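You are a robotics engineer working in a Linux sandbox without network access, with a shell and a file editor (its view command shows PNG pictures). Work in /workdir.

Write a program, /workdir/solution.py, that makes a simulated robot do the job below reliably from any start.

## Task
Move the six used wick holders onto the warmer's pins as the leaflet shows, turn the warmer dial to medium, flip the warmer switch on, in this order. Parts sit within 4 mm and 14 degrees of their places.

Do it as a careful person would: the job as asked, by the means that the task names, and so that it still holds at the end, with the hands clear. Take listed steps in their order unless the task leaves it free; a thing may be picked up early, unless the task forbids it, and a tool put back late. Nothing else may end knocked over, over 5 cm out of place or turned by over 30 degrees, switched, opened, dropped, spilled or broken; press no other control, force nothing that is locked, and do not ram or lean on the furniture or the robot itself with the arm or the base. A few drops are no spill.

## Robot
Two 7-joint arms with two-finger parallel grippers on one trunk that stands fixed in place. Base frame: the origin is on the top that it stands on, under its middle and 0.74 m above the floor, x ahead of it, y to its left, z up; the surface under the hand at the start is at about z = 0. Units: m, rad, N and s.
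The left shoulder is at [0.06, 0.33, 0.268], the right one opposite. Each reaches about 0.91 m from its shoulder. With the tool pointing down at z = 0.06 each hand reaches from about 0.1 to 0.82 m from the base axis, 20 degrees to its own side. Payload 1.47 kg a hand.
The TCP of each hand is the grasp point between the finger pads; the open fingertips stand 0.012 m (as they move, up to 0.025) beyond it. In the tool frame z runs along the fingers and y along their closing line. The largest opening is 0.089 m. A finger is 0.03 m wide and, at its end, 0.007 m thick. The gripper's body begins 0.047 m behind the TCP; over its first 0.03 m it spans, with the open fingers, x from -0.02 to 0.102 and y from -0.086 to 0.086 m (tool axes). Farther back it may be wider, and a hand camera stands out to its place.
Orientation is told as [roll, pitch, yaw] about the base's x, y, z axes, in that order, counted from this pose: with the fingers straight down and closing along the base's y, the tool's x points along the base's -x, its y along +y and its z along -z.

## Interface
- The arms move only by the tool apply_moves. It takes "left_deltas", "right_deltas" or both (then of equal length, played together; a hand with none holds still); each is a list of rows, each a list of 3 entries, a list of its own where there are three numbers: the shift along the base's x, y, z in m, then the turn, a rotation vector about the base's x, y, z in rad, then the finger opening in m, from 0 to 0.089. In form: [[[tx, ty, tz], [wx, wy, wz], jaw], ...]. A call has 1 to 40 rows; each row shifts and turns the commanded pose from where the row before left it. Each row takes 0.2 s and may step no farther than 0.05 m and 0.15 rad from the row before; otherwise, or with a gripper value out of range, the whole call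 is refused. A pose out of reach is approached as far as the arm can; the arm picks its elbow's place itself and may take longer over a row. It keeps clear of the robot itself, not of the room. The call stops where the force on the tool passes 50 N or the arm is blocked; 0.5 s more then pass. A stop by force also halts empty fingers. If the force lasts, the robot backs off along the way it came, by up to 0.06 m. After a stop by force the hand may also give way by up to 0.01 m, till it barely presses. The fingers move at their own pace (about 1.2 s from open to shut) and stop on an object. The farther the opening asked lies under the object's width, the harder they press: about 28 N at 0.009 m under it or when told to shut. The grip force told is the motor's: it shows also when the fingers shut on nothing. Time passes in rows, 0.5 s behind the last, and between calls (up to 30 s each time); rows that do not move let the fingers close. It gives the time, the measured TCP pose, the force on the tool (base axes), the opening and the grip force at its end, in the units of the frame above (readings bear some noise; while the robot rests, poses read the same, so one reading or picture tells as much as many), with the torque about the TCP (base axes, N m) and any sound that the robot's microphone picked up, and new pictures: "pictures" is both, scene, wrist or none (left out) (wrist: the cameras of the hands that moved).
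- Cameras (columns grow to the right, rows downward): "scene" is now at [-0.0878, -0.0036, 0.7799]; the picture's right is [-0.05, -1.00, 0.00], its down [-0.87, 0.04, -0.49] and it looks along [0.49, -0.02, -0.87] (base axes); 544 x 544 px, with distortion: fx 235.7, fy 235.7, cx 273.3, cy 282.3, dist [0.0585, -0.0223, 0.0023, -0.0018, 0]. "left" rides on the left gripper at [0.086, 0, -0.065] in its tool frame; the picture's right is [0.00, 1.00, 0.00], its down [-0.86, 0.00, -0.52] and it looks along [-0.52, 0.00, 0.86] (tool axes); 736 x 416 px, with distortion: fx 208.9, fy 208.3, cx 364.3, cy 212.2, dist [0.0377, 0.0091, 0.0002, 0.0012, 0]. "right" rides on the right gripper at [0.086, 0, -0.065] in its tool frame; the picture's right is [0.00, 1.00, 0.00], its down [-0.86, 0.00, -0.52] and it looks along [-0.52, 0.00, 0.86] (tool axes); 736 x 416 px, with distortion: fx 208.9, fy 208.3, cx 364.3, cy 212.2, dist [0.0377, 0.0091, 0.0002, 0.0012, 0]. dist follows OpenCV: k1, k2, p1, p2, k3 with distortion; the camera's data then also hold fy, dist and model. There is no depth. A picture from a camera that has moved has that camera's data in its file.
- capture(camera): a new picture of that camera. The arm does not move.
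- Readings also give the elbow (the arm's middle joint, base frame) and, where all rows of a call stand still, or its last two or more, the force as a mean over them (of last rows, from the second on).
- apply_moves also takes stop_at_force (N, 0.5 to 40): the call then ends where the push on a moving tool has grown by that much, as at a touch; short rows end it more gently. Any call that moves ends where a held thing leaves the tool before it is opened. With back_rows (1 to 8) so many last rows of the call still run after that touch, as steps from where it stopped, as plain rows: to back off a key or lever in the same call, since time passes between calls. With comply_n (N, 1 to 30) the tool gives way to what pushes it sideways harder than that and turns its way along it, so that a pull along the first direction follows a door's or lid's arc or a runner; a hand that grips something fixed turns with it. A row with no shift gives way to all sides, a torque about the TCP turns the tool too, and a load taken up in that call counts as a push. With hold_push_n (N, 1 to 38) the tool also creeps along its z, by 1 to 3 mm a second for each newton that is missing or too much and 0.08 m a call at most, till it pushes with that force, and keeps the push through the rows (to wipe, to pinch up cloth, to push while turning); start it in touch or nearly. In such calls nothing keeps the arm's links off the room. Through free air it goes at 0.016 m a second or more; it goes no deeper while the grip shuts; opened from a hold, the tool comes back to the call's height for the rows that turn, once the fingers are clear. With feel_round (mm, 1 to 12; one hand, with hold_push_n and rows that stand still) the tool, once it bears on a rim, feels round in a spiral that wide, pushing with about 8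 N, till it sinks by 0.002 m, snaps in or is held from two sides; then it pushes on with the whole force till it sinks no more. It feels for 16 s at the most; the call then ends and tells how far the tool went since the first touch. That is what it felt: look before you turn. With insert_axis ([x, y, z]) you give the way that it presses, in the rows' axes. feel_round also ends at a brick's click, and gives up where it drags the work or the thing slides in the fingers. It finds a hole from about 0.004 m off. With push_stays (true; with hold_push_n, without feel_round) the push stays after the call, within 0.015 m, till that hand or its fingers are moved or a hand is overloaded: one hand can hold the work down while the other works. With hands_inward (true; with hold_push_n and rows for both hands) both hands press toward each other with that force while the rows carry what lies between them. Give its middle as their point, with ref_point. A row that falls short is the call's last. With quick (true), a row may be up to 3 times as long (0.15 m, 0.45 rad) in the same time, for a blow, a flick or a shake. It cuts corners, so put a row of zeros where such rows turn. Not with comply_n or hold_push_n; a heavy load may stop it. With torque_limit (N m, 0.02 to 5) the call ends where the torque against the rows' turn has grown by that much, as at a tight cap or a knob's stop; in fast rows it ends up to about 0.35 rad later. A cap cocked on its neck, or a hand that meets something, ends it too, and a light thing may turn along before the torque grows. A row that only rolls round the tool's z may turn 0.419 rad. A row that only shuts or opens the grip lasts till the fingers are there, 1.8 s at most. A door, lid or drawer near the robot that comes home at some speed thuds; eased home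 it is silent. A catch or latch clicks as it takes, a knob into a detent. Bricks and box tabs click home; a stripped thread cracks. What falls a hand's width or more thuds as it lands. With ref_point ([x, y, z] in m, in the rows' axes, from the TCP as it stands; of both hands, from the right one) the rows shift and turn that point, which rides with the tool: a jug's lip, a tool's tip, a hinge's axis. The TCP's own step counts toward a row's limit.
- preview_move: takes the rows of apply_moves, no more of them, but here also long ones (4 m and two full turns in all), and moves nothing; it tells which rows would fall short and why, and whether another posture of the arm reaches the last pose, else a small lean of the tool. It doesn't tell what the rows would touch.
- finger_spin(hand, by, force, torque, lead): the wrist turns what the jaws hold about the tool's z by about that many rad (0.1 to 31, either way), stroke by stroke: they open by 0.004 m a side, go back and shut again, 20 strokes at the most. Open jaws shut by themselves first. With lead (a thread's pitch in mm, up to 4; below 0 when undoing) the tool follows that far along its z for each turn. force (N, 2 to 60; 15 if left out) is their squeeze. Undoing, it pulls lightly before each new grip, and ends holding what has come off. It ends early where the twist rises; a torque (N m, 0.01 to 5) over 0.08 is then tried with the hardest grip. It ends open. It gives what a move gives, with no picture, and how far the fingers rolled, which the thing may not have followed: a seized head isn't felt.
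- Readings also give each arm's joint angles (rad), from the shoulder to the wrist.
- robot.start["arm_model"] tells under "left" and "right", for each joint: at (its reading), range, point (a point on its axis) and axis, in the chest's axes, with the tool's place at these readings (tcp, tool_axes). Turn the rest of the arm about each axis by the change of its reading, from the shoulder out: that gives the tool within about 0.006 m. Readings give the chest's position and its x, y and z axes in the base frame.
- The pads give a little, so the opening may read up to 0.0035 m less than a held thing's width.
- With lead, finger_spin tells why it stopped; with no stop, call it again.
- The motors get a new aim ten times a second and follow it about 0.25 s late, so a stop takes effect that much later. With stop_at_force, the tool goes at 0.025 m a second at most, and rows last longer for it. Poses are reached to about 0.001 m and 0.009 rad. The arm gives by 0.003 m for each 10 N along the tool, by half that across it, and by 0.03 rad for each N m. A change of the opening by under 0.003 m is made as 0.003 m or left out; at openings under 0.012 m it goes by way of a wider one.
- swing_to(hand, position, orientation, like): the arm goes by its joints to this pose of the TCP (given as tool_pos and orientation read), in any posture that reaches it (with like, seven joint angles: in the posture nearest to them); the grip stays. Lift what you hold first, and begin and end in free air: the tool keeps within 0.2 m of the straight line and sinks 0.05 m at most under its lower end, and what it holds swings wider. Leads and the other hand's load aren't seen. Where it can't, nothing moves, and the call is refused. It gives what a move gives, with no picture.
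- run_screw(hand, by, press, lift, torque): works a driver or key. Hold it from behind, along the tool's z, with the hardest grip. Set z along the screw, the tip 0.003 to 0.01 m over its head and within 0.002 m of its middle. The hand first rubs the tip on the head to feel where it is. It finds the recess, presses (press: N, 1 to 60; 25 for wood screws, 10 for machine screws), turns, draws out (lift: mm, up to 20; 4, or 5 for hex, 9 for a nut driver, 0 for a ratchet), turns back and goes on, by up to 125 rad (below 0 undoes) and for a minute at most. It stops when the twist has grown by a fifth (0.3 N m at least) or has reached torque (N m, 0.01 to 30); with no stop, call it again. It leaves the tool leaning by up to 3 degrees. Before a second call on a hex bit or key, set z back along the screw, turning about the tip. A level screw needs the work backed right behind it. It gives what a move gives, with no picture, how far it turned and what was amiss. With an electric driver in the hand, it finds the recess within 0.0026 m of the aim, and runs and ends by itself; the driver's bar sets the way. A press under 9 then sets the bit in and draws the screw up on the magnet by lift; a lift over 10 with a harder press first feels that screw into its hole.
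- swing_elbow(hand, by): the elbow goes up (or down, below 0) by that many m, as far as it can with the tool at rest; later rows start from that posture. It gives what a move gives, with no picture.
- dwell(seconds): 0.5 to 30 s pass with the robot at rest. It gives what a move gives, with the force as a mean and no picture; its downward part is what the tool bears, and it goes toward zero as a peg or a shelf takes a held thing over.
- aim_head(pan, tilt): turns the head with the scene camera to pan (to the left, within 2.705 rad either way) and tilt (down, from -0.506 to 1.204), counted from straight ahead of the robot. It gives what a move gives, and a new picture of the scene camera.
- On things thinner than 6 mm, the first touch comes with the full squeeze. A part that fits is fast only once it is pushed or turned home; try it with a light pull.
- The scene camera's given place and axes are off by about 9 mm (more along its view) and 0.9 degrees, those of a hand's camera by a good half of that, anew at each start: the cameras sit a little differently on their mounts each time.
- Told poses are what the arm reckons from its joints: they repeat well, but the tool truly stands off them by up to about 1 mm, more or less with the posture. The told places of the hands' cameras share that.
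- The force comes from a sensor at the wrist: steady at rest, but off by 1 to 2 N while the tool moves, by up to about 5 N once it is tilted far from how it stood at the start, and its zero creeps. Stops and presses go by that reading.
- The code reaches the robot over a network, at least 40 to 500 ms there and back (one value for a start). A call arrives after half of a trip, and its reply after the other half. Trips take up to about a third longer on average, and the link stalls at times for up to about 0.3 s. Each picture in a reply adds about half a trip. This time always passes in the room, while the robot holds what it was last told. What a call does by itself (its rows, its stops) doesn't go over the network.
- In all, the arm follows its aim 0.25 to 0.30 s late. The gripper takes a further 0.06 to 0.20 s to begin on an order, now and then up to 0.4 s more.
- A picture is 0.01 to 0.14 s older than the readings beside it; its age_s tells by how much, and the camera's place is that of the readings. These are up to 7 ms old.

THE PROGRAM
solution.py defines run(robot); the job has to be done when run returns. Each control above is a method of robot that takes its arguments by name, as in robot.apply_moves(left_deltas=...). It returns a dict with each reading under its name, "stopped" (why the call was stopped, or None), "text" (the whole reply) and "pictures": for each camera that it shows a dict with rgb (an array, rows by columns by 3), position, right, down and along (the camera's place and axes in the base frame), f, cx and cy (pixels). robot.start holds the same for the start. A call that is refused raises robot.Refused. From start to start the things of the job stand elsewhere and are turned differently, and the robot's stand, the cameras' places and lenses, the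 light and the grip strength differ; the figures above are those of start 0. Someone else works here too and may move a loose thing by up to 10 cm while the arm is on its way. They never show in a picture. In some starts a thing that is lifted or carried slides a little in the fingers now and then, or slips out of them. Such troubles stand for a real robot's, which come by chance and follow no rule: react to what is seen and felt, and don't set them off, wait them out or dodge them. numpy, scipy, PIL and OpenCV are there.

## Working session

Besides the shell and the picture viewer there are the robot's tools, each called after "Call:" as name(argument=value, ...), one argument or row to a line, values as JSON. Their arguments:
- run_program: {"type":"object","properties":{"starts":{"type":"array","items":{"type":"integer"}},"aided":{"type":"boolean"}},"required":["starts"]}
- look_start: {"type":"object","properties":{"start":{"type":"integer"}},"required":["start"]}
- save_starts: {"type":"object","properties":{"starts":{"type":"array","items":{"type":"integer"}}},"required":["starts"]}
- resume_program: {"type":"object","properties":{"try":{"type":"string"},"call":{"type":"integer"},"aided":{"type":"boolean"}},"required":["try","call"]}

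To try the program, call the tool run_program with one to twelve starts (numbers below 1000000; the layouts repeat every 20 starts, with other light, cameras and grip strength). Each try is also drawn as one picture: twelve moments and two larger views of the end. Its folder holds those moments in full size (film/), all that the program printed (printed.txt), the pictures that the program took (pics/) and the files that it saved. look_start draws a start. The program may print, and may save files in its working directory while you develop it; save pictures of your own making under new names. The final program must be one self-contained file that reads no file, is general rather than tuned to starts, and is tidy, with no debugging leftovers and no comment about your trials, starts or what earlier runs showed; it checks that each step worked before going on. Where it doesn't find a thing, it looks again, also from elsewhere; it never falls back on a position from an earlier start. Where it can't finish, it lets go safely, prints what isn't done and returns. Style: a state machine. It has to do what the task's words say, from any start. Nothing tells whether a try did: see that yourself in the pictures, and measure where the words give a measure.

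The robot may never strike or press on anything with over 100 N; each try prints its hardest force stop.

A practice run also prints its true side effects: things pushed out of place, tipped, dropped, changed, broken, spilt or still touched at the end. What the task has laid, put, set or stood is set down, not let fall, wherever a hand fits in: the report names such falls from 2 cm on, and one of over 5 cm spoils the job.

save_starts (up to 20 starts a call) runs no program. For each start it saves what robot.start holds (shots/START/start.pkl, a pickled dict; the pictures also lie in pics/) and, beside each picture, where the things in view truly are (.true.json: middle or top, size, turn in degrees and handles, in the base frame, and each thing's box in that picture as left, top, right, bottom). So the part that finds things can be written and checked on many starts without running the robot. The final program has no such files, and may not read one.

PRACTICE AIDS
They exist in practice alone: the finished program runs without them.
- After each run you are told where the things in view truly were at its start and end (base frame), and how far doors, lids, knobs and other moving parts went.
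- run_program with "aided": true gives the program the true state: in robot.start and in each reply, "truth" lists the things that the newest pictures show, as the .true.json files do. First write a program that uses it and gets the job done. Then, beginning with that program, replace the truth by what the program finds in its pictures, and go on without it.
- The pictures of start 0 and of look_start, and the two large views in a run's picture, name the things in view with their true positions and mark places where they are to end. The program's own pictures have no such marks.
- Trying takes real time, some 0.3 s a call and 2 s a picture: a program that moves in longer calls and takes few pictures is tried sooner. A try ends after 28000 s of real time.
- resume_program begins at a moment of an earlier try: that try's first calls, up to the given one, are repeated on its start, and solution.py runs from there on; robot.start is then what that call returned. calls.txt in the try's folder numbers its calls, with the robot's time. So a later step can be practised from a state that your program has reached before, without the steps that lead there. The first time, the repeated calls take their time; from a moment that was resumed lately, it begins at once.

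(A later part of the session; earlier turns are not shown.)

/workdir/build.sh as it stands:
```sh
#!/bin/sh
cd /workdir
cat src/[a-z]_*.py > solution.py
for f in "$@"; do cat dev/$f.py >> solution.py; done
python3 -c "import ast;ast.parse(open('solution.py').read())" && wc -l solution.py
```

```bash
cd /workdir && ls runs/023_start306 && awk '/^recover pin 4/{f=1} f' runs/023_start306/trace.txt | cut -c1-230 | grep -v "fit n=1 pic .* score 0.[0-4]" | head -120
```

```text
calls.txt
film
film.png
log.pkl
pics
printed.txt
solution.py
trace.txt
recover pin 4
  move right None None {'jaw': 0.028, 'rest': 3} -> [ 0.3488 -0.2262  0.1545] [-3.12 -0.    0.  ] gap 0.0276 F [-0.3  0.   0. ] None t=293.4
search pin 4
  move right [ 0.3188 -0.2562  0.23  ] -3.14 {} -> [ 0.3178 -0.2567  0.2302] [-3.14  0.   -0.  ] gap 0.0888 F [-0.2  0.2  0.2] None t=294.7
  move right [ 0.3188 -0.1962  0.23  ] -3.14 {} -> [ 0.3191 -0.1956  0.23  ] [-3.14  0.    0.  ] gap 0.0888 F [-0.2  0.4  0. ] None t=296.9
  fit n=2 pic 50 [ 0.3499 -0.2271  0.0868] yaw 1.4 step [ -0.9   0.6  -1.2   2.4  -2.7 -10.4] score 1.07
  fit n=2 pic 50 [ 0.355  -0.1709  0.0868] yaw -0.7 step [-0.2 -0.2 -1.2  1.5 -9.5 22.8] score 1.02
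  fit n=2 pic 50 [ 0.3549 -0.1287  0.0867] yaw 0.2 step [ -0.4   0.   -1.3  -1.8   2.  -30.8] score 0.97
  fit n=2 pic 50 [ 0.354  -0.0882  0.0869] yaw -0.3 step [ 0.2  0.  -1.1 -7.7 -5.3 29.5] score 0.91
  fit n=2 pic 50 [ 0.2735 -0.0815  0.0883] yaw -94.3 step [ -0.7  -3.8   0.3 109.8 -20.5 -74.7] score 0.37
  fit n=2 pic 50 [ 0.4283 -0.2262  0.0868] yaw -74.5 step [  1.   -2.2  -1.2 -65.6   7.3  61.4] score 0.24
  fit n=2 pic 50 [ 0.4129 -0.169   0.0859] yaw -88.2 step [  2.7  -1.1  -2.1 -70.1 136.1 -33.6] score 0.21
  fit n=2 pic 50 [ 0.355  -0.1271  0.0837] yaw 0.7 step [  7.   -6.2  19.7 -57.1  38.  -20.9] score 0.90
  fit n=2 pic 50 [ 0.3489 -0.2269  0.0823] yaw 1.7 step [ 10.   -2.6  18.3 -42.2 -25.   -5.1] score 0.96
  fit n=2 pic 50 [ 0.3539 -0.1689  0.081 ] yaw -0.4 step [  9.2  -2.4  17.  -26.1  20.2  28.8] score 0.84
  fit n=2 pic 50 [ 0.4    -0.3496  0.0644] yaw -83.3 step [-1.2 -0.3  0.4 44.6  9.9 47.5] score 0.31
  fit n=2 pic 50 [ 0.4286 -0.2346  0.0644] yaw -70.4 step [  1.3   0.9   0.4 -58.3  39.1  -5.2] score 0.26
  fit n=2 pic 50 [ 0.4355 -0.0786  0.0628] yaw -89.4 step [ 0.9  0.7 -1.2 46.8 76.2  8.2] score 0.23
  fit n=2 pic 50 [ 0.4141 -0.1497  0.064 ] yaw -90.5 step [ 0.  -1.2  0.  57.  23.8 -8.6] score 0.24
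  fit n=2 pic 50 [ 0.4444 -0.2227  0.0079] yaw -84.4 step [ -0.4   0.6  -0.1  98.6 -25.7  28.6] score 0.21
  fit n=2 pic 50 [ 0.4304 -0.2576  0.0092] yaw 78.3 step [ -2.8  -0.7   1.2 114.1  91.8   0. ] score 0.27
  fit n=2 pic 50 [ 0.4308 -0.1143  0.0065] yaw 79.2 step [ -0.5  -0.6  -1.5 -32.  -67.2  19.8] score 0.23
  fit n=2 pic 50 [ 0.4308 -0.1876  0.0076] yaw -79.0 step [ -1.    0.7  -0.4  69.4 -81.8 -14.2] score 0.15
  fit n=2 pic 50 [ 0.4306 -0.0776  0.0076] yaw -78.2 step [-1.5  0.7 -0.4 75.1 79.1 -6.8] score 0.21
  fit n=2 pic 50 [ 0.4309 -0.1614  0.0051] yaw -78.8 step [  1.3   0.4  -2.9  63.  -43.7 -12. ] score 0.16
  fit n=2 pic 50 [ 0.4426 -0.1352  0.0073] yaw -86.7 step [ 0.5  0.3 -0.7 38.5 79.1 55.6] score 0.15
approach pin 4
  move right [ 0.3499 -0.2271  0.195 ] [-3.12  0.    0.  ] {} -> [ 0.3498 -0.2274  0.1951] [-3.12  0.    0.  ] gap 0.0283 F [-0.3  0.   0.3] None t=308.1
  fit n=1 pic 51 [ 0.3505 -0.2272  0.0874] yaw 1.4 step [  0.6  -0.    0.6  -8.4 -17.2  -0.5] score 0.97
  move right [ 0.3505 -0.2272  0.1399] [-3.12  0.    0.  ] {'pace': 0.005, 'touch': 4} -> [ 0.3501 -0.2274  0.14  ] [-3.12  0.    0.  ] gap 0.0281 F [-0.3  0.   0.6] None t=312.5
  fit n=2 pic 52 [ 0.3503 -0.2273  0.0865] yaw 1.3 step [-0.2 -0.2 -0.9 -1.   8.8 -0.7] score 1.00
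  fit n=1 pic 52 [ 0.3503 -0.2275  0.0864] yaw 1.4 step [-0.  -0.1 -0.1  0.5  2.4  0.6] score 1.05
  fit n=1 pic 52 [ 0.3503 -0.2275  0.0864] yaw 1.4 step [-0.  -0.1 -0.1  0.5  2.4  0.6] score 1.05
  fit n=1 pic 52 [ 0.3501 -0.2275  0.0856] yaw 1.3 step [-0.2  0.2 -0.9 -0.8 38.4  0.6] score 0.80
pinch pin 4
  move right [ 0.3503 -0.2273  0.099 ] [-3.12  0.    0.  ] {'pace': 0.003, 'touch': 4} -> [ 0.35   -0.2267  0.1198] [-3.12 -0.    0.  ] gap 0.0292 F [ 0.5  4.  -0.8] stopped in row 9 (right hand): the force on the tool changed by 
  move right [ 0.35   -0.2267  0.1208] None {} -> [ 0.3494 -0.2268  0.1207] [-3.12  0.    0.  ] gap 0.0292 F [ 0.9  3.7 -1.3] None t=317.7
  fit n=1 pic 53 [ 0.35   -0.2273  0.0863] yaw 1.4 step [-0.2  0.1 -0.2 -0.9 10.4  1.1] score 1.07
look_again pin 4
survey pin 4
  move right [ 0.3494 -0.2268  0.155 ] None {'pace': 0.02} -> [ 0.35   -0.2275  0.1554] [-3.12  0.    0.  ] gap 0.0283 F [-0.5 -0.2 -0.2] None t=320.2
  move right [ 0.4    -0.4503  0.27  ] -3.14 {} -> [ 0.3994 -0.4508  0.2704] [-3.15 -0.   -0.01] gap 0.0888 F [-0.3  0.1  0.2] None t=322.3
  move right [ 0.25   -0.4503  0.27  ] -3.14 {} -> [ 0.2497 -0.4499  0.2699] [-3.14  0.    0.  ] gap 0.0888 F [0.1 0.1 0.1] None t=324.9
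  fit n=1 pic 55 [ 0.2366 -0.5375  0.0922] yaw 46.2 step [ 0.3 -0.6  0.2  5.3 -4.4  3.1] score 1.00
approach pin 4
  move right [ 0.2366 -0.5375  0.195 ] [-2.34  0.    0.  ] {} -> [ 0.2368 -0.5377  0.195 ] [-2.34  0.01 -0.01] gap 0.0281 F [0.  0.2 0.3] None t=331.6
  fit n=1 pic 56 [ 0.2368 -0.5377  0.0922] yaw 46.3 step [-0.  -0.2  0.1 -0.4 -6.3  1.8] score 1.07
  move right [ 0.2368 -0.5377  0.1447] [-2.33  0.    0.  ] {'pace': 0.005, 'touch': 4} -> [ 0.2363 -0.5379  0.1442] [-2.33  0.    0.  ] gap 0.0276 F [0.  0.2 0.3] None t=335.8
  fit n=2 pic 57 [ 0.2369 -0.5376  0.0924] yaw 46.2 step [ 0.2 -0.1  0.1  1.2  5.  -0.6] score 1.07
  fit n=1 pic 57 [ 0.237  -0.5375  0.0925] yaw 46.2 step [ 0.1 -0.   0.1 -0.4  0.8 -0.7] score 1.08
  fit n=1 pic 57 [ 0.237  -0.5375  0.0925] yaw 46.2 step [ 0.1 -0.   0.1 -0.4  0.8 -0.7] score 1.08
  fit n=1 pic 57 [ 0.2356 -0.5391  0.0887] yaw 46.4 step [ -2.    0.1   1.8 -25.    0.4  -2.1] score 0.73
pinch pin 4
  move right [ 0.2369 -0.5376  0.1049] [-2.33  0.    0.  ] {'pace': 0.003, 'touch': 4} -> [ 0.2365 -0.5383  0.105 ] [-2.34  0.    0.  ] gap 0.0276 F [-0.1 -0.2  0.5] None t=341.2
  fit n=1 pic 58 [ 0.2372 -0.5377  0.0921] yaw 46.1 step [ 0.2 -0.3 -0.3 -1.6  7.3 -3.1] score 1.05
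  move right None None {'jaw': 0.006, 'rest': 3} -> [ 0.2365 -0.5383  0.1052] [-2.34  0.    0.  ] gap 0.0163 F [-0.1  0.   0.6] None t=344.4
  move right [ 0.2365 -0.5383  0.155 ] None {'pace': 0.012} -> [ 0.2362 -0.5379  0.155 ] [-2.34  0.    0.  ] gap 0.0163 F [ 0.1  0.3 -0.1] None t=346.0
carry_over pin 4
  move right [ 0.3541 -0.2133  0.155 ] -3.14 {'pace': 0.03} -> [ 0.3536 -0.2138  0.1553] [-3.14 -0.01 -0.  ] gap 0.0163 F [0. 0. 0.] None t=349.4
  fit n=1 pic 59 [ 0.3546 -0.214   0.1426] yaw 0.3 step [-0.4 -0.2 -0.3 -4.4  8.4  1.2] score 0.93
  fit n=1 pic 59 [ 0.3541 -0.214   0.142 ] yaw 0.4 step [  0.6  -0.2   0.4  -4.8 -29.7   1.7] score 0.93
  fit n=1 pic 59 [ 0.3539 -0.214   0.1417] yaw 0.4 step [ 1.8 -0.2  2.4 -5.  -6.   1.9] score 0.92
  fit n=1 pic 59 [ 0.3542 -0.214   0.1422] yaw 0.4 step [ 0.8 -0.2  1.6 -4.2 34.4  2.4] score 0.93
  move right [ 0.3538 -0.2131  0.1327] [-3.14  0.01 -0.  ] {'pace': 0.01} -> [ 0.3537 -0.2135  0.1329] [-3.15  0.01 -0.  ] gap 0.0163 F [0.1 0.2 0.3] None t=352.9
line_up pin 4
  move right [ 0.3538 -0.2131  0.1207] [-3.14  0.01 -0.  ] {'pace': 0.005, 'touch': 3} -> [ 0.3541 -0.2135  0.1207] [-3.15  0.01 -0.  ] gap 0.0163 F [0.1 0.2 0.2] None t=354.1
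  fit n=1 pic 60 [ 0.3553 -0.2137  0.1081] yaw 0.2 step [-0.3 -0.3 -0.5 -4.7  4.6  4.7] score 0.92
  fit n=1 pic 60 [ 0.3547 -0.2137  0.1077] yaw 0.1 step [  0.5  -0.3   0.3  -8.6 -14.1   3.9] score 0.92
  fit n=1 pic 60 [ 0.3551 -0.2137  0.1082] yaw 0.1 step [ -0.4  -0.3  -1.7  -7.2 -42.2   3.7] score 0.92
  fit n=1 pic 60 [ 0.3542 -0.2137  0.107 ] yaw 0.2 step [  1.4  -0.3   2.1  -6.4 -31.    4. ] score 0.91
  move right [ 0.3538 -0.2133  0.1211] [-3.15  0.   -0.01] {'pace': 0.005, 'touch': 3} -> [ 0.3541 -0.2134  0.1207] [-3.15 -0.    0.  ] gap 0.0163 F [0.1 0.  0. ] None t=357.4
  grip [ 1.2 -0.3 -0.3 -4.7  4.6  4.7]
thread pin 4
  move right [ 0.3538 -0.2133  0.0971] [-3.15  0.   -0.01] {'pace': 0.002, 'touch': 3} -> [ 0.355  -0.2127  0.1114] [-3.14  0.   -0.01] gap 0.0163 F [-0.3  0.   1. ] stopped in row 7 (right hand): the force on the tool changed by 
  move right [ 0.3538 -0.2133  0.1241] [-3.15  0.   -0.01] {'pace': 0.005} -> [ 0.3529 -0.2134  0.1241] [-3.14  0.   -0.01] gap 0.0163 F [-0.1  0.   0. ] None t=360.7
line_up pin 4
  move right [ 0.3537 -0.2131  0.1209] [-3.15  0.   -0.  ] {'pace': 0.005, 'touch': 3} -> [ 0.3534 -0.2127  0.1208] [-3.15  0.   -0.  ] gap 0.0163 F [-0.2 -0.4  0.6] None t=361.6
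  fit n=1 pic 61 [ 0.3547 -0.2128  0.108 ] yaw -0.4 step [-0.5 -0.3 -0.6 -6.5  6.9  5.2] score 0.94
  fit n=1 pic 61 [ 0.3542 -0.2128  0.1075] yaw -0.3 step [  0.5  -0.3   0.8  -6.3 -22.    5.3] score 0.94
  fit n=1 pic 61 [ 0.3544 -0.2128  0.1076] yaw -0.4 step [ 0.8 -0.3  1.4 -5.3 31.1  5.2] score 0.94
  fit n=1 pic 61 [ 0.3545 -0.2128  0.1079] yaw -0.4 step [ -0.6  -0.3  -1.9  -7.2 -49.5   5. ] score 0.94
  move right [ 0.354  -0.213   0.1214] [-3.15  0.02 -0.01] {'pace': 0.005, 'touch': 3} -> [ 0.3546 -0.2132  0.1218] [-3.15  0.02 -0.  ] gap 0.0163 F [-0.2 -0.1  0. ] None t=364.6
  grip [ 0.8 -0.3 -0.5 -7.  25.5  5.3]
thread pin 4
  move right [ 0.354  -0.213   0.0974] [-3.15  0.02 -0.01] {'pace': 0.002, 'touch': 3} -> [ 0.3541 -0.2136  0.1117] [-3.15  0.02 -0.01] gap 0.0163 F [-0.2  0.1  0.9] stopped in row 7 (right hand): the force on the tool changed by 
  move right [ 0.354  -0.213   0.1244] [-3.15  0.02 -0.01] {'pace': 0.005} -> [ 0.3541 -0.2128  0.1238] [-3.15  0.02 -0.01] gap 0.0163 F [-0.2  0.1  0.2] None t=367.8
line_up pin 4
  move right [ 0.3539 -0.2131  0.1211] [-3.15  0.03 -0.01] {'pace': 0.005, 'touch': 3} -> [ 0.3538 -0.214   0.1212] [-3.15  0.02 -0.01] gap 0.0163 F [-0.1 -0.1 -0.1] None t=368.7
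  fit n=1 pic 62 [ 0.355  -0.2141  0.1086] yaw 0.1 step [-0.7 -0.3 -0.6 -8.3  2.2  5.5] score 0.92
  fit n=1 pic 62 [ 0.3547 -0.2141  0.1082] yaw 0.1 step [  0.5  -0.3   0.2 -10.7 -31.3   4.5] score 0.91
  fit n=1 pic 62 [ 0.3549 -0.2141  0.1083] yaw 0.1 step [ 0.7 -0.3  1.5 -8.6 26.9  5.4] score 0.92
  fit n=1 pic 62 [ 0.3544 -0.2141  0.1077] yaw 0.1 step [  1.6  -0.3   2.2  -8.3 -11.4   5.5] score 0.91
  move right [ 0.3559 -0.2134  0.1211] [-3.15 -0.   -0.01] {'pace': 0.005, 'touch': 3} -> [ 0.3554 -0.213   0.1214] [-3.15  0.   -0.01] gap 0.0163 F [-0.1 -0.1  0.2] None t=371.6
  grip [ 0.8 -0.3 -0.4 -8.3  2.2  5.5]
thread pin 4
  move right [ 0.3559 -0.2134  0.0971] [-3.15 -0.   -0.01] {'pace': 0.002, 'touch': 3} -> [ 0.3558 -0.2127  0.1115] [-3.15  0.   -0.01] gap 0.0163 F [-0.4  0.5  0.9] stopped in row 7 (right hand): the force on the tool changed by 
  move right [ 0.3559 -0.2134  0.1241] [-3.15 -0.   -0.01] {'pace': 0.005} -> [ 0.3558 -0.2135  0.1243] [-3.15  0.   -0.  ] gap 0.0163 F [ 0.  -0.2 -0.2] None t=374.9
line_up pin 4
  move right [ 0.3541 -0.2131  0.1211] [-3.15  0.   -0.01] {'pace': 0.005, 'touch': 3} -> [ 0.354  -0.2129  0.1211] [-3.14  0.   -0.01] gap 0.0163 F [-0.1 -0.2  0. ] None t=375.8
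  fit n=1 pic 63 [ 0.3541 -0.213   0.1063] yaw -0.0 step [ 0.2 -0.2 -0.1 -3.3  1.1  3. ] score 0.94
  fit n=1 pic 63 [ 0.3546 -0.213   0.1068] yaw -0.0 step [-0.8 -0.3 -0.8 -2.1 31.7  3. ] score 0.94
  fit n=1 pic 63 [ 0.3535 -0.2129  0.1056] yaw -0.1 step [ 1.  -0.2  1.7 -5.7 -9.   2. ] score 0.94
  fit n=1 pic 63 [ 0.3538 -0.213   0.106 ] yaw -0.0 step [  0.   -0.2  -1.   -3.8 -58.1   2.2] score 0.94
  move right [ 0.3532 -0.2132  0.1231] [-3.15  0.02 -0.  ] {'pace': 0.005, 'touch': 3} -> [ 0.3536 -0.2136  0.1229] [-3.15  0.02 -0.  ] gap 0.0163 F [-0.3  0.2  0. ] None t=378.8
  grip [ 0.2 -0.2 -2.3 -3.3 26.1  3.1]
thread pin 4
  move right [ 0.3532 -0.2132  0.0991] [-3.15  0.02 -0.  ] {'pace': 0.002, 'touch': 3} -> [ 0.3541 -0.2133  0.1115] [-3.15  0.02 -0.  ] gap 0.0163 F [-0.7  0.3  0.9] stopped in row 8 (right hand): the force on the tool changed by 
  move right [ 0.3532 -0.2132  0.1261] [-3.15  0.02 -0.  ] {'pace': 0.005} -> [ 0.3526 -0.2136  0.1267] [-3.15  0.03 -0.  ] gap 0.0163 F [-0.4 -0.3 -0.2] None t=382.3
line_up pin 4
  move right [ 0.3544 -0.2131  0.123 ] [-3.15  0.03 -0.  ] {'pace': 0.005, 'touch': 3} -> [ 0.354  -0.2127  0.1225] [-3.15  0.03 -0.  ] gap 0.0163 F [-0.2  0.   0.2] None t=383.1
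  fit n=1 pic 64 [ 0.3548 -0.2127  0.1079] yaw 0.1 step [ 0.1 -0.2 -0.2 -8.  -4.5  4.6] score 0.92
  fit n=1 pic 64 [ 0.3543 -0.2127  0.1072] yaw 0.0 step [  1.   -0.2   1.1 -12.4 -37.3   3.8] score 0.92
  fit n=1 pic 64 [ 0.3553 -0.2127  0.1084] yaw 0.1 step [ -0.9  -0.3  -0.8 -10.3  32.4   5. ] score 0.92
  fit n=1 pic 64 [ 0.3552 -0.2127  0.1083] yaw 0.0 step [ -0.9  -0.2  -2.2  -9.4 -29.6   3.4] score 0.92
  move right [ 0.3549 -0.2117  0.1231] [-3.15  0.02 -0.01] {'pace': 0.005, 'touch': 3} -> [ 0.3546 -0.2116  0.1228] [-3.15  0.02 -0.  ] gap 0.0163 F [-0.3 -0.1  0.4] None t=386.0
  grip [ 0.1 -0.2 -2.4 -8.  20.5  4.7]
thread pin 4
  move right [ 0.3549 -0.2117  0.0991] [-3.15  0.02 -0.01] {'pace': 0.002, 'touch': 3} -> [ 0.3549 -0.2126  0.1118] [-3.15  0.02 -0.01] gap 0.0163 F [-0.2  0.   0.9] stopped in row 8 (right hand): the force on the tool changed by 
  move right [ 0.3549 -0.2117  0.1261] [-3.15  0.02 -0.01] {'pace': 0.005} -> [ 0.3552 -0.2114  0.1265] [-3.15  0.02 -0.  ] gap 0.0163 F [-0.1  0.   0.3] None t=389.4
line_up pin 4
```

```bash
cd /workdir && ./build.sh && rm -rf src_v024 && cp -r src src_v024 && tail -3 solution.py
```

```text
887 solution.py

def run(robot):
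    Job(robot).run()
```

Call:
run_program(
  starts=[500,501,502,503,504,505,506,507,508,509,510,511],
)

```text
start 500: the program ran to its end; ended at 396 s after 169 calls; force stops 0; side effects: none; picture: runs/024_start500/film.png
truly, at the start (base frame, m): used wick holder middle [0.255, 0.222, 0.088], turned 5.0 degrees; used wick holder middle [0.398, 0.233, 0.088], turned 16.0 degrees; used wick holder middle [0.274, 0.342, 0.088], turned -11.0 degrees; used wick holder middle [0.237, -0.226, 0.088], turned -6.0 degrees; used wick holder middle [0.36, -0.211, 0.088], turned 22.0 degrees; used wick holder middle [0.266, -0.387, 0.088], turned -6.0 degrees; warmer dial middle [0.247, 0.0, 0.066], turned to 0.0 degrees (shut 0.0, open 210.0); warmer switch middle [0.247, -0.085, 0.058], turned to -0.0 degrees (shut 0.0, open 24.0); cured candle middle [0.398, 0.233, 0.053], turned -81.0 degrees; cured candle middle [0.36, -0.211, 0.053], turned -63.0 degrees; cured candle middle [0.255, 0.222, 0.053], turned -73.0 degrees; cured candle middle [0.274, 0.342, 0.053], turned -77.0 degrees; cured candle middle [0.237, -0.226, 0.053], turned -110.0 degrees; leaflet middle [0.617, 0.076, 0.133], turned -85.0 degrees; cured candle middle [0.266, -0.387, 0.053], turned -118.0 degrees
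truly, at the end (base frame, m): used wick holder middle [0.356, 0.105, 0.082], turned 0.0 degrees; used wick holder middle [0.355, 0.063, 0.082], turned 1.0 degrees; used wick holder middle [0.355, 0.021, 0.082], turned 1.0 degrees; used wick holder middle [0.355, -0.063, 0.082], turned -1.0 degrees; used wick holder middle [0.356, -0.021, 0.082], turned -2.0 degrees; used wick holder middle [0.354, -0.105, 0.082], turned 0.0 degrees; warmer dial middle [0.247, 0.0, 0.066], turned to 139.5 degrees (shut 0.0, open 210.0); warmer switch middle [0.247, -0.085, 0.058], turned to 24.0 degrees (shut 0.0, open 24.0); cured candle middle [0.266, -0.387, 0.053], turned -118.0 degrees; cured candle middle [0.274, 0.342, 0.053], turned -77.0 degrees; cured candle middle [0.255, 0.222, 0.053], turned -73.0 degrees; cured candle middle [0.237, -0.226, 0.053], turned -110.0 degrees; cured candle middle [0.398, 0.233, 0.053], turned -81.0 degrees; cured candle middle [0.36, -0.211, 0.053], turned -63.0 degrees
truly, parts that move: warmer dial turns from 0 (shut) to 210 (open) degrees: 0 at the start, 0 to 139.6 on the way, 139.5 at the end; warmer switch turns from 0 (shut) to 24 (open) degrees: -0 at the start, -0 to 24 on the way, 24 at the end
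Done: six holders on the pins, dial at medium, warmer on.

start 501: the program ran to its end; ended at 324 s after 168 calls; force stops 0; side effects: none; picture: runs/024_start501/film.png
truly, at the start (base frame, m): used wick holder middle [0.262, 0.193, 0.088], turned -41.0 degrees; used wick holder middle [0.387, 0.227, 0.088], turned 15.0 degrees; used wick holder middle [0.335, 0.369, 0.088], turned -36.0 degrees; used wick holder middle [0.209, -0.245, 0.088], turned -13.0 degrees; used wick holder middle [0.354, -0.197, 0.088], turned 23.0 degrees; used wick holder middle [0.342, -0.39, 0.088], turned 56.0 degrees; warmer dial middle [0.247, 0.0, 0.066], turned to 0.0 degrees (shut 0.0, open 210.0); warmer switch middle [0.247, -0.085, 0.058], turned to -0.0 degrees (shut 0.0, open 24.0); cured candle middle [0.387, 0.227, 0.053], turned -82.0 degrees; cured candle middle [0.262, 0.193, 0.053], turned -119.0 degrees; cured candle middle [0.354, -0.197, 0.053], turned -62.0 degrees; cured candle middle [0.335, 0.369, 0.053], turned -102.0 degrees; leaflet middle [0.626, 0.004, 0.133], turned -88.0 degrees; cured candle middle [0.209, -0.245, 0.053], turned -117.0 degrees; cured candle middle [0.342, -0.39, 0.053], turned -56.0 degrees
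truly, at the end (base frame, m): used wick holder middle [0.355, 0.105, 0.082], turned 0.0 degrees; used wick holder middle [0.356, 0.063, 0.082], turned 0.0 degrees; used wick holder middle [0.355, 0.021, 0.082], turned 1.0 degrees; used wick holder middle [0.355, -0.063, 0.082], turned 0.0 degrees; used wick holder middle [0.354, -0.021, 0.082], turned 0.0 degrees; used wick holder middle [0.354, -0.105, 0.082], turned 0.0 degrees; warmer dial middle [0.247, 0.0, 0.066], turned to 140.1 degrees (shut 0.0, open 210.0); warmer switch middle [0.247, -0.085, 0.058], turned to 24.0 degrees (shut 0.0, open 24.0); cured candle middle [0.342, -0.39, 0.053], turned -56.0 degrees; cured candle middle [0.335, 0.369, 0.053], turned -102.0 degrees; cured candle middle [0.209, -0.245, 0.053], turned -117.0 degrees; cured candle middle [0.387, 0.227, 0.053], turned -82.0 degrees; cured candle middle [0.262, 0.193, 0.053], turned -119.0 degrees; cured candle middle [0.354, -0.197, 0.053], turned -62.0 degrees
truly, parts that move: warmer dial turns from 0 (shut) to 210 (open) degrees: 0 at the start, 0 to 140.1 on the way, 140.1 at the end; warmer switch turns from 0 (shut) to 24 (open) degrees: -0 at the start, -0 to 24 on the way, 24 at the end
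Done: six holders on the pins, dial at medium, warmer on.

start 502: the program ran to its end; ended at 368 s after 169 calls; force stops 0; side effects: none; picture: runs/024_start502/film.png
truly, at the start (base frame, m): used wick holder middle [0.245, 0.091, 0.088], turned -18.0 degrees; used wick holder middle [0.46, 0.119, 0.088], turned 10.0 degrees; used wick holder middle [0.25, 0.275, 0.088], turned 0.0 degrees; used wick holder middle [0.233, -0.35, 0.088], turned 20.0 degrees; used wick holder middle [0.431, -0.299, 0.088], turned -5.0 degrees; used wick holder middle [0.458, -0.441, 0.088], turned 20.0 degrees; warmer dial middle [0.247, -0.1, 0.066], turned to 0.0 degrees (shut 0.0, open 210.0); warmer switch middle [0.247, -0.185, 0.058], turned to -0.0 degrees (shut 0.0, open 24.0); cured candle middle [0.431, -0.299, 0.053], turned -90.0 degrees; cured candle middle [0.245, 0.091, 0.053], turned -96.0 degrees; cured candle middle [0.233, -0.35, 0.053], turned -84.0 degrees; cured candle middle [0.46, 0.119, 0.053], turned -87.0 degrees; cured candle middle [0.458, -0.441, 0.053], turned -92.0 degrees; cured candle middle [0.25, 0.275, 0.053], turned -66.0 degrees; leaflet middle [0.648, -0.068, 0.133], turned -94.0 degrees
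truly, at the end (base frame, m): used wick holder middle [0.355, 0.006, 0.082], turned 0.0 degrees; used wick holder middle [0.356, -0.037, 0.082], turned 0.0 degrees; used wick holder middle [0.355, -0.08, 0.082], turned 0.0 degrees; used wick holder middle [0.355, -0.162, 0.082], turned 0.0 degrees; used wick holder middle [0.356, -0.121, 0.082], turned 0.0 degrees; used wick holder middle [0.355, -0.205, 0.082], turned 0.0 degrees; warmer dial middle [0.247, -0.1, 0.066], turned to 139.9 degrees (shut 0.0, open 210.0); warmer switch middle [0.247, -0.185, 0.058], turned to 24.0 degrees (shut 0.0, open 24.0); cured candle middle [0.25, 0.275, 0.053], turned -66.0 degrees; cured candle middle [0.458, -0.441, 0.053], turned -92.0 degrees; cured candle middle [0.233, -0.35, 0.053], turned -84.0 degrees; cured candle middle [0.431, -0.299, 0.053], turned -90.0 degrees; cured candle middle [0.245, 0.091, 0.053], turned -96.0 degrees; cured candle middle [0.46, 0.119, 0.053], turned -87.0 degrees
truly, parts that move: warmer dial turns from 0 (shut) to 210 (open) degrees: 0 at the start, 0 to 139.9 on the way, 139.9 at the end; warmer switch turns from 0 (shut) to 24 (open) degrees: -0 at the start, -0 to 24 on the way, 24 at the end
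Done: six holders on the pins, dial at medium, warmer on.

start 503: the program ran to its end; ended at 405 s after 169 calls; force stops 0; side effects: none; picture: runs/024_start503/film.png
truly, at the start (base frame, m): used wick holder middle [0.222, 0.076, 0.088], turned 12.0 degrees; used wick holder middle [0.412, 0.054, 0.088], turned 30.0 degrees; used wick holder middle [0.259, 0.231, 0.088], turned -10.0 degrees; used wick holder middle [0.236, -0.36, 0.088], turned -13.0 degrees; used wick holder middle [0.371, -0.35, 0.088], turned 11.0 degrees; used wick holder middle [0.267, -0.514, 0.088], turned 4.0 degrees; warmer dial middle [0.197, -0.15, 0.066], turned to 0.0 degrees (shut 0.0, open 210.0); warmer switch middle [0.197, -0.235, 0.058], turned to -0.0 degrees (shut 0.0, open 24.0); cured candle middle [0.412, 0.054, 0.053], turned -67.0 degrees; cured candle middle [0.371, -0.35, 0.053], turned -74.0 degrees; leaflet middle [0.604, -0.085, 0.133], turned -89.0 degrees; cured candle middle [0.236, -0.36, 0.053], turned -117.0 degrees; cured candle middle [0.222, 0.076, 0.053], turned -66.0 degrees; cured candle middle [0.267, -0.514, 0.053], turned -108.0 degrees; cured candle middle [0.259, 0.231, 0.053], turned -76.0 degrees
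truly, at the end (base frame, m): used wick holder middle [0.305, -0.087, 0.082], turned 0.0 degrees; used wick holder middle [0.306, -0.045, 0.082], turned -1.0 degrees; used wick holder middle [0.305, -0.129, 0.082], turned 0.0 degrees; used wick holder middle [0.304, -0.213, 0.082], turned 0.0 degrees; used wick holder middle [0.305, -0.17, 0.082], turned 0.0 degrees; used wick holder middle [0.304, -0.254, 0.082], turned 0.0 degrees; warmer dial middle [0.197, -0.15, 0.066], turned to 140.0 degrees (shut 0.0, open 210.0); warmer switch middle [0.197, -0.235, 0.058], turned to 24.0 degrees (shut 0.0, open 24.0); cured candle middle [0.267, -0.514, 0.053], turned -108.0 degrees; cured candle middle [0.259, 0.231, 0.053], turned -76.0 degrees; cured candle middle [0.236, -0.36, 0.053], turned -117.0 degrees; cured candle middle [0.371, -0.35, 0.053], turned -74.0 degrees
truly, parts that move: warmer dial turns from 0 (shut) to 210 (open) degrees: 0 at the start, 0 to 140 on the way, 140 at the end; warmer switch turns from 0 (shut) to 24 (open) degrees: -0 at the start, -0 to 24 on the way, 24 at the end
Done: six holders on the pins, dial at medium, warmer on.

start 504: the program ran to its end; ended at 336 s after 169 calls; force stops 0; side effects: none; picture: runs/024_start504/film.png
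truly, at the start (base frame, m): used wick holder middle [0.237, 0.053, 0.088], turned 15.0 degrees; used wick holder middle [0.411, 0.073, 0.088], turned -2.0 degrees; used wick holder middle [0.28, 0.206, 0.088], turned -42.0 degrees; used wick holder middle [0.242, -0.378, 0.088], turned 25.0 degrees; used wick holder middle [0.379, -0.344, 0.088], turned -4.0 degrees; used wick holder middle [0.353, -0.487, 0.088], turned 29.0 degrees; warmer dial middle [0.197, -0.15, 0.066], turned to 0.0 degrees (shut 0.0, open 210.0); warmer switch middle [0.197, -0.235, 0.058], turned to -0.0 degrees (shut 0.0, open 24.0); cured candle middle [0.411, 0.073, 0.053], turned -99.0 degrees; leaflet middle [0.591, -0.068, 0.133], turned -92.0 degrees; cured candle middle [0.237, 0.053, 0.053], turned -63.0 degrees; cured candle middle [0.379, -0.344, 0.053], turned -89.0 degrees; cured candle middle [0.242, -0.378, 0.053], turned -79.0 degrees; cured candle middle [0.353, -0.487, 0.053], turned -83.0 degrees; cured candle middle [0.28, 0.206, 0.053], turned -108.0 degrees
truly, at the end (base frame, m): used wick holder middle [0.305, -0.045, 0.082], turned 0.0 degrees; used wick holder middle [0.305, -0.087, 0.082], turned 0.0 degrees; used wick holder middle [0.305, -0.129, 0.082], turned -1.0 degrees; used wick holder middle [0.304, -0.214, 0.082], turned 0.0 degrees; used wick holder middle [0.305, -0.171, 0.082], turned 0.0 degrees; used wick holder middle [0.305, -0.255, 0.082], turned -1.0 degrees; warmer dial middle [0.197, -0.15, 0.066], turned to 140.2 degrees (shut 0.0, open 210.0); warmer switch middle [0.197, -0.235, 0.058], turned to 24.0 degrees (shut 0.0, open 24.0); cured candle middle [0.353, -0.487, 0.053], turned -83.0 degrees; cured candle middle [0.242, -0.378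, 0.053], turned -79.0 degrees; cured candle middle [0.28, 0.206, 0.053], turned -108.0 degrees; cured candle middle [0.379, -0.344, 0.053], turned -89.0 degrees
truly, parts that move: warmer dial turns from 0 (shut) to 210 (open) degrees: 0 at the start, 0 to 140.2 on the way, 140.2 at the end; warmer switch turns from 0 (shut) to 24 (open) degrees: -0 at the start, -0 to 24 on the way, 24 at the end
Done: six holders on the pins, dial at medium, warmer on.

start 505: the program ran to its end; ended at 357 s after 169 calls; force stops 0; side effects: none; picture: runs/024_start505/film.png
truly, at the start (base frame, m): used wick holder middle [0.242, 0.207, 0.088], turned -29.0 degrees; used wick holder middle [0.384, 0.192, 0.088], turned 0.0 degrees; used wick holder middle [0.303, 0.393, 0.088], turned -44.0 degrees; used wick holder middle [0.2, -0.239, 0.088], turned 9.0 degrees; used wick holder middle [0.372, -0.189, 0.088], turned 9.0 degrees; used wick holder middle [0.393, -0.346, 0.088], turned 37.0 degrees; warmer dial middle [0.197, 0.0, 0.066], turned to 0.0 degrees (shut 0.0, open 210.0); warmer switch middle [0.197, -0.085, 0.058], turned to -0.0 degrees (shut 0.0, open 24.0); cured candle middle [0.384, 0.192, 0.053], turned -97.0 degrees; cured candle middle [0.242, 0.207, 0.053], turned -107.0 degrees; leaflet middle [0.569, 0.104, 0.133], turned -88.0 degrees; cured candle middle [0.372, -0.189, 0.053], turned -76.0 degrees; cured candle middle [0.303, 0.393, 0.053], turned -110.0 degrees; cured candle middle [0.2, -0.239, 0.053], turned -95.0 degrees; cured candle middle [0.393, -0.346, 0.053], turned -75.0 degrees
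truly, at the end (base frame, m): used wick holder middle [0.305, 0.063, 0.082], turned 0.0 degrees; used wick holder middle [0.305, 0.104, 0.082], turned -1.0 degrees; used wick holder middle [0.306, 0.022, 0.082], turned 0.0 degrees; used wick holder middle [0.305, -0.063, 0.082], turned 0.0 degrees; used wick holder middle [0.304, -0.021, 0.082], turned 0.0 degrees; used wick holder middle [0.305, -0.104, 0.082], turned 0.0 degrees; warmer dial middle [0.197, 0.0, 0.066], turned to 140.1 degrees (shut 0.0, open 210.0); warmer switch middle [0.197, -0.085, 0.058], turned to 24.0 degrees (shut 0.0, open 24.0); cured candle middle [0.303, 0.393, 0.053], turned -110.0 degrees; cured candle middle [0.393, -0.346, 0.053], turned -75.0 degrees; cured candle middle [0.2, -0.239, 0.053], turned -95.0 degrees; cured candle middle [0.242, 0.207, 0.053], turned -107.0 degrees; cured candle middle [0.384, 0.192, 0.053], turned -97.0 degrees; cured candle middle [0.372, -0.189, 0.053], turned -76.0 degrees
truly, parts that move: warmer dial turns from 0 (shut) to 210 (open) degrees: 0 at the start, 0 to 140.1 on the way, 140.1 at the end; warmer switch turns from 0 (shut) to 24 (open) degrees: -0 at the start, -0 to 24 on the way, 24 at the end
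Done: six holders on the pins, dial at medium, warmer on.

start 506: the program ran to its end; ended at 349 s after 168 calls; force stops 0; side effects: none; picture: runs/024_start506/film.png
truly, at the start (base frame, m): used wick holder middle [0.257, 0.113, 0.088], turned -13.0 degrees; used wick holder middle [0.452, 0.061, 0.088], turned -5.0 degrees; used wick holder middle [0.453, 0.191, 0.088], turned -46.0 degrees; used wick holder middle [0.245, -0.409, 0.088], turned 20.0 degrees; used wick holder middle [0.447, -0.343, 0.088], turned 0.0 degrees; used wick holder middle [0.237, -0.537, 0.088], turned 46.0 degrees; warmer dial middle [0.247, -0.15, 0.066], turned to 0.0 degrees (shut 0.0, open 210.0); warmer switch middle [0.247, -0.235, 0.058], turned to -0.0 degrees (shut 0.0, open 24.0); cured candle middle [0.452, 0.061, 0.053], turned -102.0 degrees; cured candle middle [0.453, 0.191, 0.053], turned -112.0 degrees; leaflet middle [0.625, -0.151, 0.133], turned -90.0 degrees; cured candle middle [0.257, 0.113, 0.053], turned -91.0 degrees; cured candle middle [0.237, -0.537, 0.053], turned -66.0 degrees
truly, at the end (base frame, m): used wick holder middle [0.355, -0.086, 0.082], turned -1.0 degrees; used wick holder middle [0.356, -0.044, 0.082], turned 0.0 degrees; used wick holder middle [0.355, -0.129, 0.082], turned -1.0 degrees; used wick holder middle [0.355, -0.212, 0.082], turned 0.0 degrees; used wick holder middle [0.356, -0.171, 0.082], turned 0.0 degrees; used wick holder middle [0.354, -0.255, 0.082], turned 0.0 degrees; warmer dial middle [0.247, -0.15, 0.066], turned to 140.6 degrees (shut 0.0, open 210.0); warmer switch middle [0.247, -0.235, 0.058], turned to 24.0 degrees (shut 0.0, open 24.0); cured candle middle [0.237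, -0.537, 0.053], turned -66.0 degrees; cured candle middle [0.245, -0.409, 0.053], turned -84.0 degrees; cured candle middle [0.447, -0.343, 0.053], turned -85.0 degrees; cured candle middle [0.453, 0.191, 0.053], turned -112.0 degrees; cured candle middle [0.257, 0.113, 0.053], turned -91.0 degrees
truly, parts that move: warmer dial turns from 0 (shut) to 210 (open) degrees: 0 at the start, 0 to 140.6 on the way, 140.6 at the end; warmer switch turns from 0 (shut) to 24 (open) degrees: -0 at the start, -0 to 24 on the way, 24 at the end
Done: six holders on the pins, dial at medium, warmer on.

start 507: the program ran to its end; ended at 379 s after 169 calls; force stops 0; side effects: none; picture: runs/024_start507/film.png
truly, at the start (base frame, m): used wick holder middle [0.226, 0.144, 0.088], turned -4.0 degrees; used wick holder middle [0.356, 0.143, 0.088], turned 4.0 degrees; used wick holder middle [0.432, 0.307, 0.088], turned -46.0 degrees; used wick holder middle [0.257, -0.241, 0.088], turned 31.0 degrees; used wick holder middle [0.401, -0.281, 0.088], turned -20.0 degrees; used wick holder middle [0.306, -0.42, 0.088], turned 37.0 degrees; warmer dial middle [0.247, -0.05, 0.066], turned to 0.0 degrees (shut 0.0, open 210.0); warmer switch middle [0.247, -0.135, 0.058], turned to -0.0 degrees (shut 0.0, open 24.0); cured candle middle [0.401, -0.281, 0.053], turned -105.0 degrees; cured candle middle [0.356, 0.143, 0.053], turned -93.0 degrees; cured candle middle [0.226, 0.144, 0.053], turned -82.0 degrees; cured candle middle [0.257, -0.241, 0.053], turned -73.0 degrees; cured candle middle [0.306, -0.42, 0.053], turned -75.0 degrees; cured candle middle [0.432, 0.307, 0.053], turned -112.0 degrees; leaflet middle [0.647, -0.035, 0.133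], turned -89.0 degrees
truly, at the end (base frame, m): used wick holder middle [0.355, 0.012, 0.082], turned -1.0 degrees; used wick holder middle [0.355, 0.055, 0.082], turned -1.0 degrees; used wick holder middle [0.355, -0.029, 0.082], turned 0.0 degrees; used wick holder middle [0.356, -0.071, 0.082], turned 0.0 degrees; used wick holder middle [0.356, -0.113, 0.082], turned -1.0 degrees; used wick holder middle [0.354, -0.155, 0.082], turned 0.0 degrees; warmer dial middle [0.247, -0.05, 0.066], turned to 139.0 degrees (shut 0.0, open 210.0); warmer switch middle [0.247, -0.135, 0.058], turned to 24.0 degrees (shut 0.0, open 24.0); cured candle middle [0.306, -0.42, 0.053], turned -75.0 degrees; cured candle middle [0.432, 0.307, 0.053], turned -112.0 degrees; cured candle middle [0.401, -0.281, 0.053], turned -105.0 degrees; cured candle middle [0.257, -0.241, 0.053], turned -73.0 degrees; cured candle middle [0.356, 0.143, 0.053], turned -93.0 degrees; cured candle middle [0.226, 0.144, 0.053], turned -82.0 degrees
truly, parts that move: warmer dial turns from 0 (shut) to 210 (open) degrees: 0 at the start, 0 to 139 on the way, 139 at the end; warmer switch turns from 0 (shut) to 24 (open) degrees: -0 at the start, -0 to 24 on the way, 24 at the end
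Done: six holders on the pins, dial at medium, warmer on.

start 508: the program ran to its end; ended at 321 s after 169 calls; force stops 0; side effects: none; picture: runs/024_start508/film.png
truly, at the start (base frame, m): used wick holder middle [0.254, 0.272, 0.088], turned 1.0 degrees; used wick holder middle [0.387, 0.199, 0.088], turned 27.0 degrees; used wick holder middle [0.4, 0.35, 0.088], turned 5.0 degrees; used wick holder middle [0.205, -0.226, 0.088], turned 26.0 degrees; used wick holder middle [0.433, -0.217, 0.088], turned 10.0 degrees; used wick holder middle [0.352, -0.363, 0.088], turned 44.0 degrees; warmer dial middle [0.247, 0.0, 0.066], turned to 0.0 degrees (shut 0.0, open 210.0); warmer switch middle [0.247, -0.085, 0.058], turned to -0.0 degrees (shut 0.0, open 24.0); cured candle middle [0.433, -0.217, 0.053], turned -75.0 degrees; leaflet middle [0.623, 0.034, 0.133], turned -86.0 degrees; cured candle middle [0.387, 0.199, 0.053], turned -70.0 degrees; cured candle middle [0.254, 0.272, 0.053], turned -77.0 degrees; cured candle middle [0.205, -0.226, 0.053], turned -78.0 degrees; cured candle middle [0.4, 0.35, 0.053], turned -61.0 degrees; cured candle middle [0.352, -0.363, 0.053], turned -68.0 degrees
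truly, at the end (base frame, m): used wick holder middle [0.355, 0.063, 0.082], turned 0.0 degrees; used wick holder middle [0.355, 0.105, 0.082], turned 0.0 degrees; used wick holder middle [0.356, 0.021, 0.082], turned 0.0 degrees; used wick holder middle [0.356, -0.063, 0.082], turned 0.0 degrees; used wick holder middle [0.355, -0.021, 0.082], turned 0.0 degrees; used wick holder middle [0.355, -0.105, 0.082], turned 0.0 degrees; warmer dial middle [0.247, 0.0, 0.066], turned to 140.8 degrees (shut 0.0, open 210.0); warmer switch middle [0.247, -0.085, 0.058], turned to 24.0 degrees (shut 0.0, open 24.0); cured candle middle [0.352, -0.363, 0.053], turned -68.0 degrees; cured candle middle [0.4, 0.35, 0.053], turned -61.0 degrees; cured candle middle [0.254, 0.272, 0.053], turned -77.0 degrees; cured candle middle [0.205, -0.226, 0.053], turned -78.0 degrees; cured candle middle [0.387, 0.199, 0.053], turned -70.0 degrees; cured candle middle [0.433, -0.217, 0.053], turned -75.0 degrees
truly, parts that move: warmer dial turns from 0 (shut) to 210 (open) degrees: 0 at the start, 0 to 140.8 on the way, 140.8 at the end; warmer switch turns from 0 (shut) to 24 (open) degrees: -0 at the start, -0 to 24 on the way, 24 at the end
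Done: six holders on the pins, dial at medium, warmer on.

start 509: the program ran to its end; ended at 355 s after 169 calls; force stops 0; side effects: none; picture: runs/024_start509/film.png
truly, at the start (base frame, m): used wick holder middle [0.183, 0.194, 0.088], turned 25.0 degrees; used wick holder middle [0.346, 0.22, 0.088], turned 14.0 degrees; used wick holder middle [0.363, 0.374, 0.088], turned -2.0 degrees; used wick holder middle [0.234, -0.223, 0.088], turned 39.0 degrees; used wick holder middle [0.371, -0.219, 0.088], turned 18.0 degrees; used wick holder middle [0.205, -0.38, 0.088], turned 5.0 degrees; warmer dial middle [0.197, 0.0, 0.066], turned to 0.0 degrees (shut 0.0, open 210.0); warmer switch middle [0.197, -0.085, 0.058], turned to -0.0 degrees (shut 0.0, open 24.0); cured candle middle [0.346, 0.22, 0.053], turned -83.0 degrees; cured candle middle [0.371, -0.219, 0.053], turned -67.0 degrees; cured candle middle [0.183, 0.194, 0.053], turned -53.0 degrees; cured candle middle [0.234, -0.223, 0.053], turned -65.0 degrees; cured candle middle [0.363, 0.374, 0.053], turned -68.0 degrees; leaflet middle [0.586, 0.026, 0.133], turned -96.0 degrees
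truly, at the end (base frame, m): used wick holder middle [0.305, 0.106, 0.082], turned 1.0 degrees; used wick holder middle [0.306, 0.063, 0.082], turned 0.0 degrees; used wick holder middle [0.305, 0.021, 0.082], turned 0.0 degrees; used wick holder middle [0.305, -0.064, 0.082], turned -1.0 degrees; used wick holder middle [0.305, -0.021, 0.082], turned 0.0 degrees; used wick holder middle [0.305, -0.105, 0.082], turned 0.0 degrees; warmer dial middle [0.197, 0.0, 0.066], turned to 139.5 degrees (shut 0.0, open 210.0); warmer switch middle [0.197, -0.085, 0.058], turned to 24.0 degrees (shut 0.0, open 24.0); cured candle middle [0.363, 0.374, 0.053], turned -68.0 degrees; cured candle middle [0.205, -0.38, 0.053], turned -107.0 degrees; cured candle middle [0.346, 0.22, 0.053], turned -83.0 degrees; cured candle middle [0.234, -0.223, 0.053], turned -65.0 degrees; cured candle middle [0.371, -0.219, 0.053], turned -67.0 degrees; cured candle middle [0.183, 0.194, 0.053], turned -53.0 degrees
truly, parts that move: warmer dial turns from 0 (shut) to 210 (open) degrees: 0 at the start, 0 to 139.5 on the way, 139.5 at the end; warmer switch turns from 0 (shut) to 24 (open) degrees: -0 at the start, -0 to 24 on the way, 24 at the end
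Done: six holders on the pins, dial at medium, warmer on.

start 510: the program ran to its end; ended at 392 s after 169 calls; force stops 0; side effects: none; picture: runs/024_start510/film.png
truly, at the start (base frame, m): used wick holder middle [0.228, 0.213, 0.088], turned -37.0 degrees; used wick holder middle [0.453, 0.184, 0.088], turned -1.0 degrees; used wick holder middle [0.408, 0.29, 0.088], turned -26.0 degrees; used wick holder middle [0.305, -0.254, 0.088], turned 22.0 degrees; used wick holder middle [0.438, -0.267, 0.088], turned 0.0 degrees; used wick holder middle [0.26, -0.408, 0.088], turned -13.0 degrees; warmer dial middle [0.247, -0.05, 0.066], turned to 0.0 degrees (shut 0.0, open 210.0); warmer switch middle [0.247, -0.135, 0.058], turned to -0.0 degrees (shut 0.0, open 24.0); cured candle middle [0.453, 0.184, 0.053], turned -98.0 degrees; cured candle middle [0.228, 0.213, 0.053], turned -115.0 degrees; cured candle middle [0.408, 0.29, 0.053], turned -92.0 degrees; cured candle middle [0.305, -0.254, 0.053], turned -82.0 degrees; cured candle middle [0.438, -0.267, 0.053], turned -85.0 degrees; leaflet middle [0.632, -0.063, 0.133], turned -90.0 degrees
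truly, at the end (base frame, m): used wick holder middle [0.356, 0.013, 0.082], turned 0.0 degrees; used wick holder middle [0.355, 0.055, 0.082], turned 0.0 degrees; used wick holder middle [0.356, -0.029, 0.082], turned 0.0 degrees; used wick holder middle [0.355, -0.071, 0.082], turned 0.0 degrees; used wick holder middle [0.356, -0.112, 0.082], turned 0.0 degrees; used wick holder middle [0.355, -0.156, 0.082], turned 0.0 degrees; warmer dial middle [0.247, -0.05, 0.066], turned to 140.2 degrees (shut 0.0, open 210.0); warmer switch middle [0.247, -0.135, 0.058], turned to 24.0 degrees (shut 0.0, open 24.0); cured candle middle [0.26, -0.408, 0.053], turned -125.0 degrees; cured candle middle [0.408, 0.29, 0.053], turned -92.0 degrees; cured candle middle [0.305, -0.254, 0.053], turned -82.0 degrees; cured candle middle [0.228, 0.213, 0.053], turned -115.0 degrees; cured candle middle [0.438, -0.267, 0.053], turned -85.0 degrees; cured candle middle [0.453, 0.184, 0.053], turned -98.0 degrees
truly, parts that move: warmer dial turns from 0 (shut) to 210 (open) degrees: 0 at the start, 0 to 140.2 on the way, 140.2 at the end; warmer switch turns from 0 (shut) to 24 (open) degrees: -0 at the start, -0 to 24 on the way, 24 at the end
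Done: six holders on the pins, dial at medium, warmer on.

start 511: the program ran to its end; ended at 370 s after 168 calls; force stops 0; side effects: none; picture: runs/024_start511/film.png
truly, at the start (base frame, m): used wick holder middle [0.192, 0.218, 0.088], turned -33.0 degrees; used wick holder middle [0.394, 0.141, 0.088], turned 19.0 degrees; used wick holder middle [0.332, 0.253, 0.088], turned -13.0 degrees; used wick holder middle [0.231, -0.276, 0.088], turned -9.0 degrees; used wick holder middle [0.359, -0.291, 0.088], turned -5.0 degrees; used wick holder middle [0.269, -0.432, 0.088], turned 41.0 degrees; warmer dial middle [0.197, -0.05, 0.066], turned to 0.0 degrees (shut 0.0, open 210.0); warmer switch middle [0.197, -0.135, 0.058], turned to -0.0 degrees (shut 0.0, open 24.0); cured candle middle [0.394, 0.141, 0.053], turned -78.0 degrees; cured candle middle [0.332, 0.253, 0.053], turned -79.0 degrees; cured candle middle [0.359, -0.291, 0.053], turned -90.0 degrees; cured candle middle [0.231, -0.276, 0.053], turned -113.0 degrees; leaflet middle [0.575, 0.019, 0.133], turned -94.0 degrees; cured candle middle [0.192, 0.218, 0.053], turned -111.0 degrees; cured candle middle [0.269, -0.432, 0.053], turned -71.0 degrees
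truly, at the end (base frame, m): used wick holder middle [0.305, 0.013, 0.082], turned 0.0 degrees; used wick holder middle [0.305, 0.055, 0.082], turned 0.0 degrees; used wick holder middle [0.304, -0.03, 0.082], turned 0.0 degrees; used wick holder middle [0.306, -0.071, 0.082], turned 0.0 degrees; used wick holder middle [0.305, -0.114, 0.082], turned 0.0 degrees; used wick holder middle [0.305, -0.155, 0.082], turned 0.0 degrees; warmer dial middle [0.197, -0.05, 0.066], turned to 139.8 degrees (shut 0.0, open 210.0); warmer switch middle [0.197, -0.135, 0.058], turned to 24.0 degrees (shut 0.0, open 24.0); cured candle middle [0.269, -0.432, 0.053], turned -71.0 degrees; cured candle middle [0.332, 0.253, 0.053], turned -79.0 degrees; cured candle middle [0.359, -0.291, 0.053], turned -90.0 degrees; cured candle middle [0.231, -0.276, 0.053], turned -113.0 degrees; cured candle middle [0.192, 0.218, 0.053], turned -111.0 degrees; cured candle middle [0.394, 0.141, 0.053], turned -78.0 degrees
truly, parts that move: warmer dial turns from 0 (shut) to 210 (open) degrees: 0 at the start, 0 to 139.8 on the way, 139.8 at the end; warmer switch turns from 0 (shut) to 24 (open) degrees: -0 at the start, -0 to 24 on the way, 24 at the end
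Done: six holders on the pins, dial at medium, warmer on.
```

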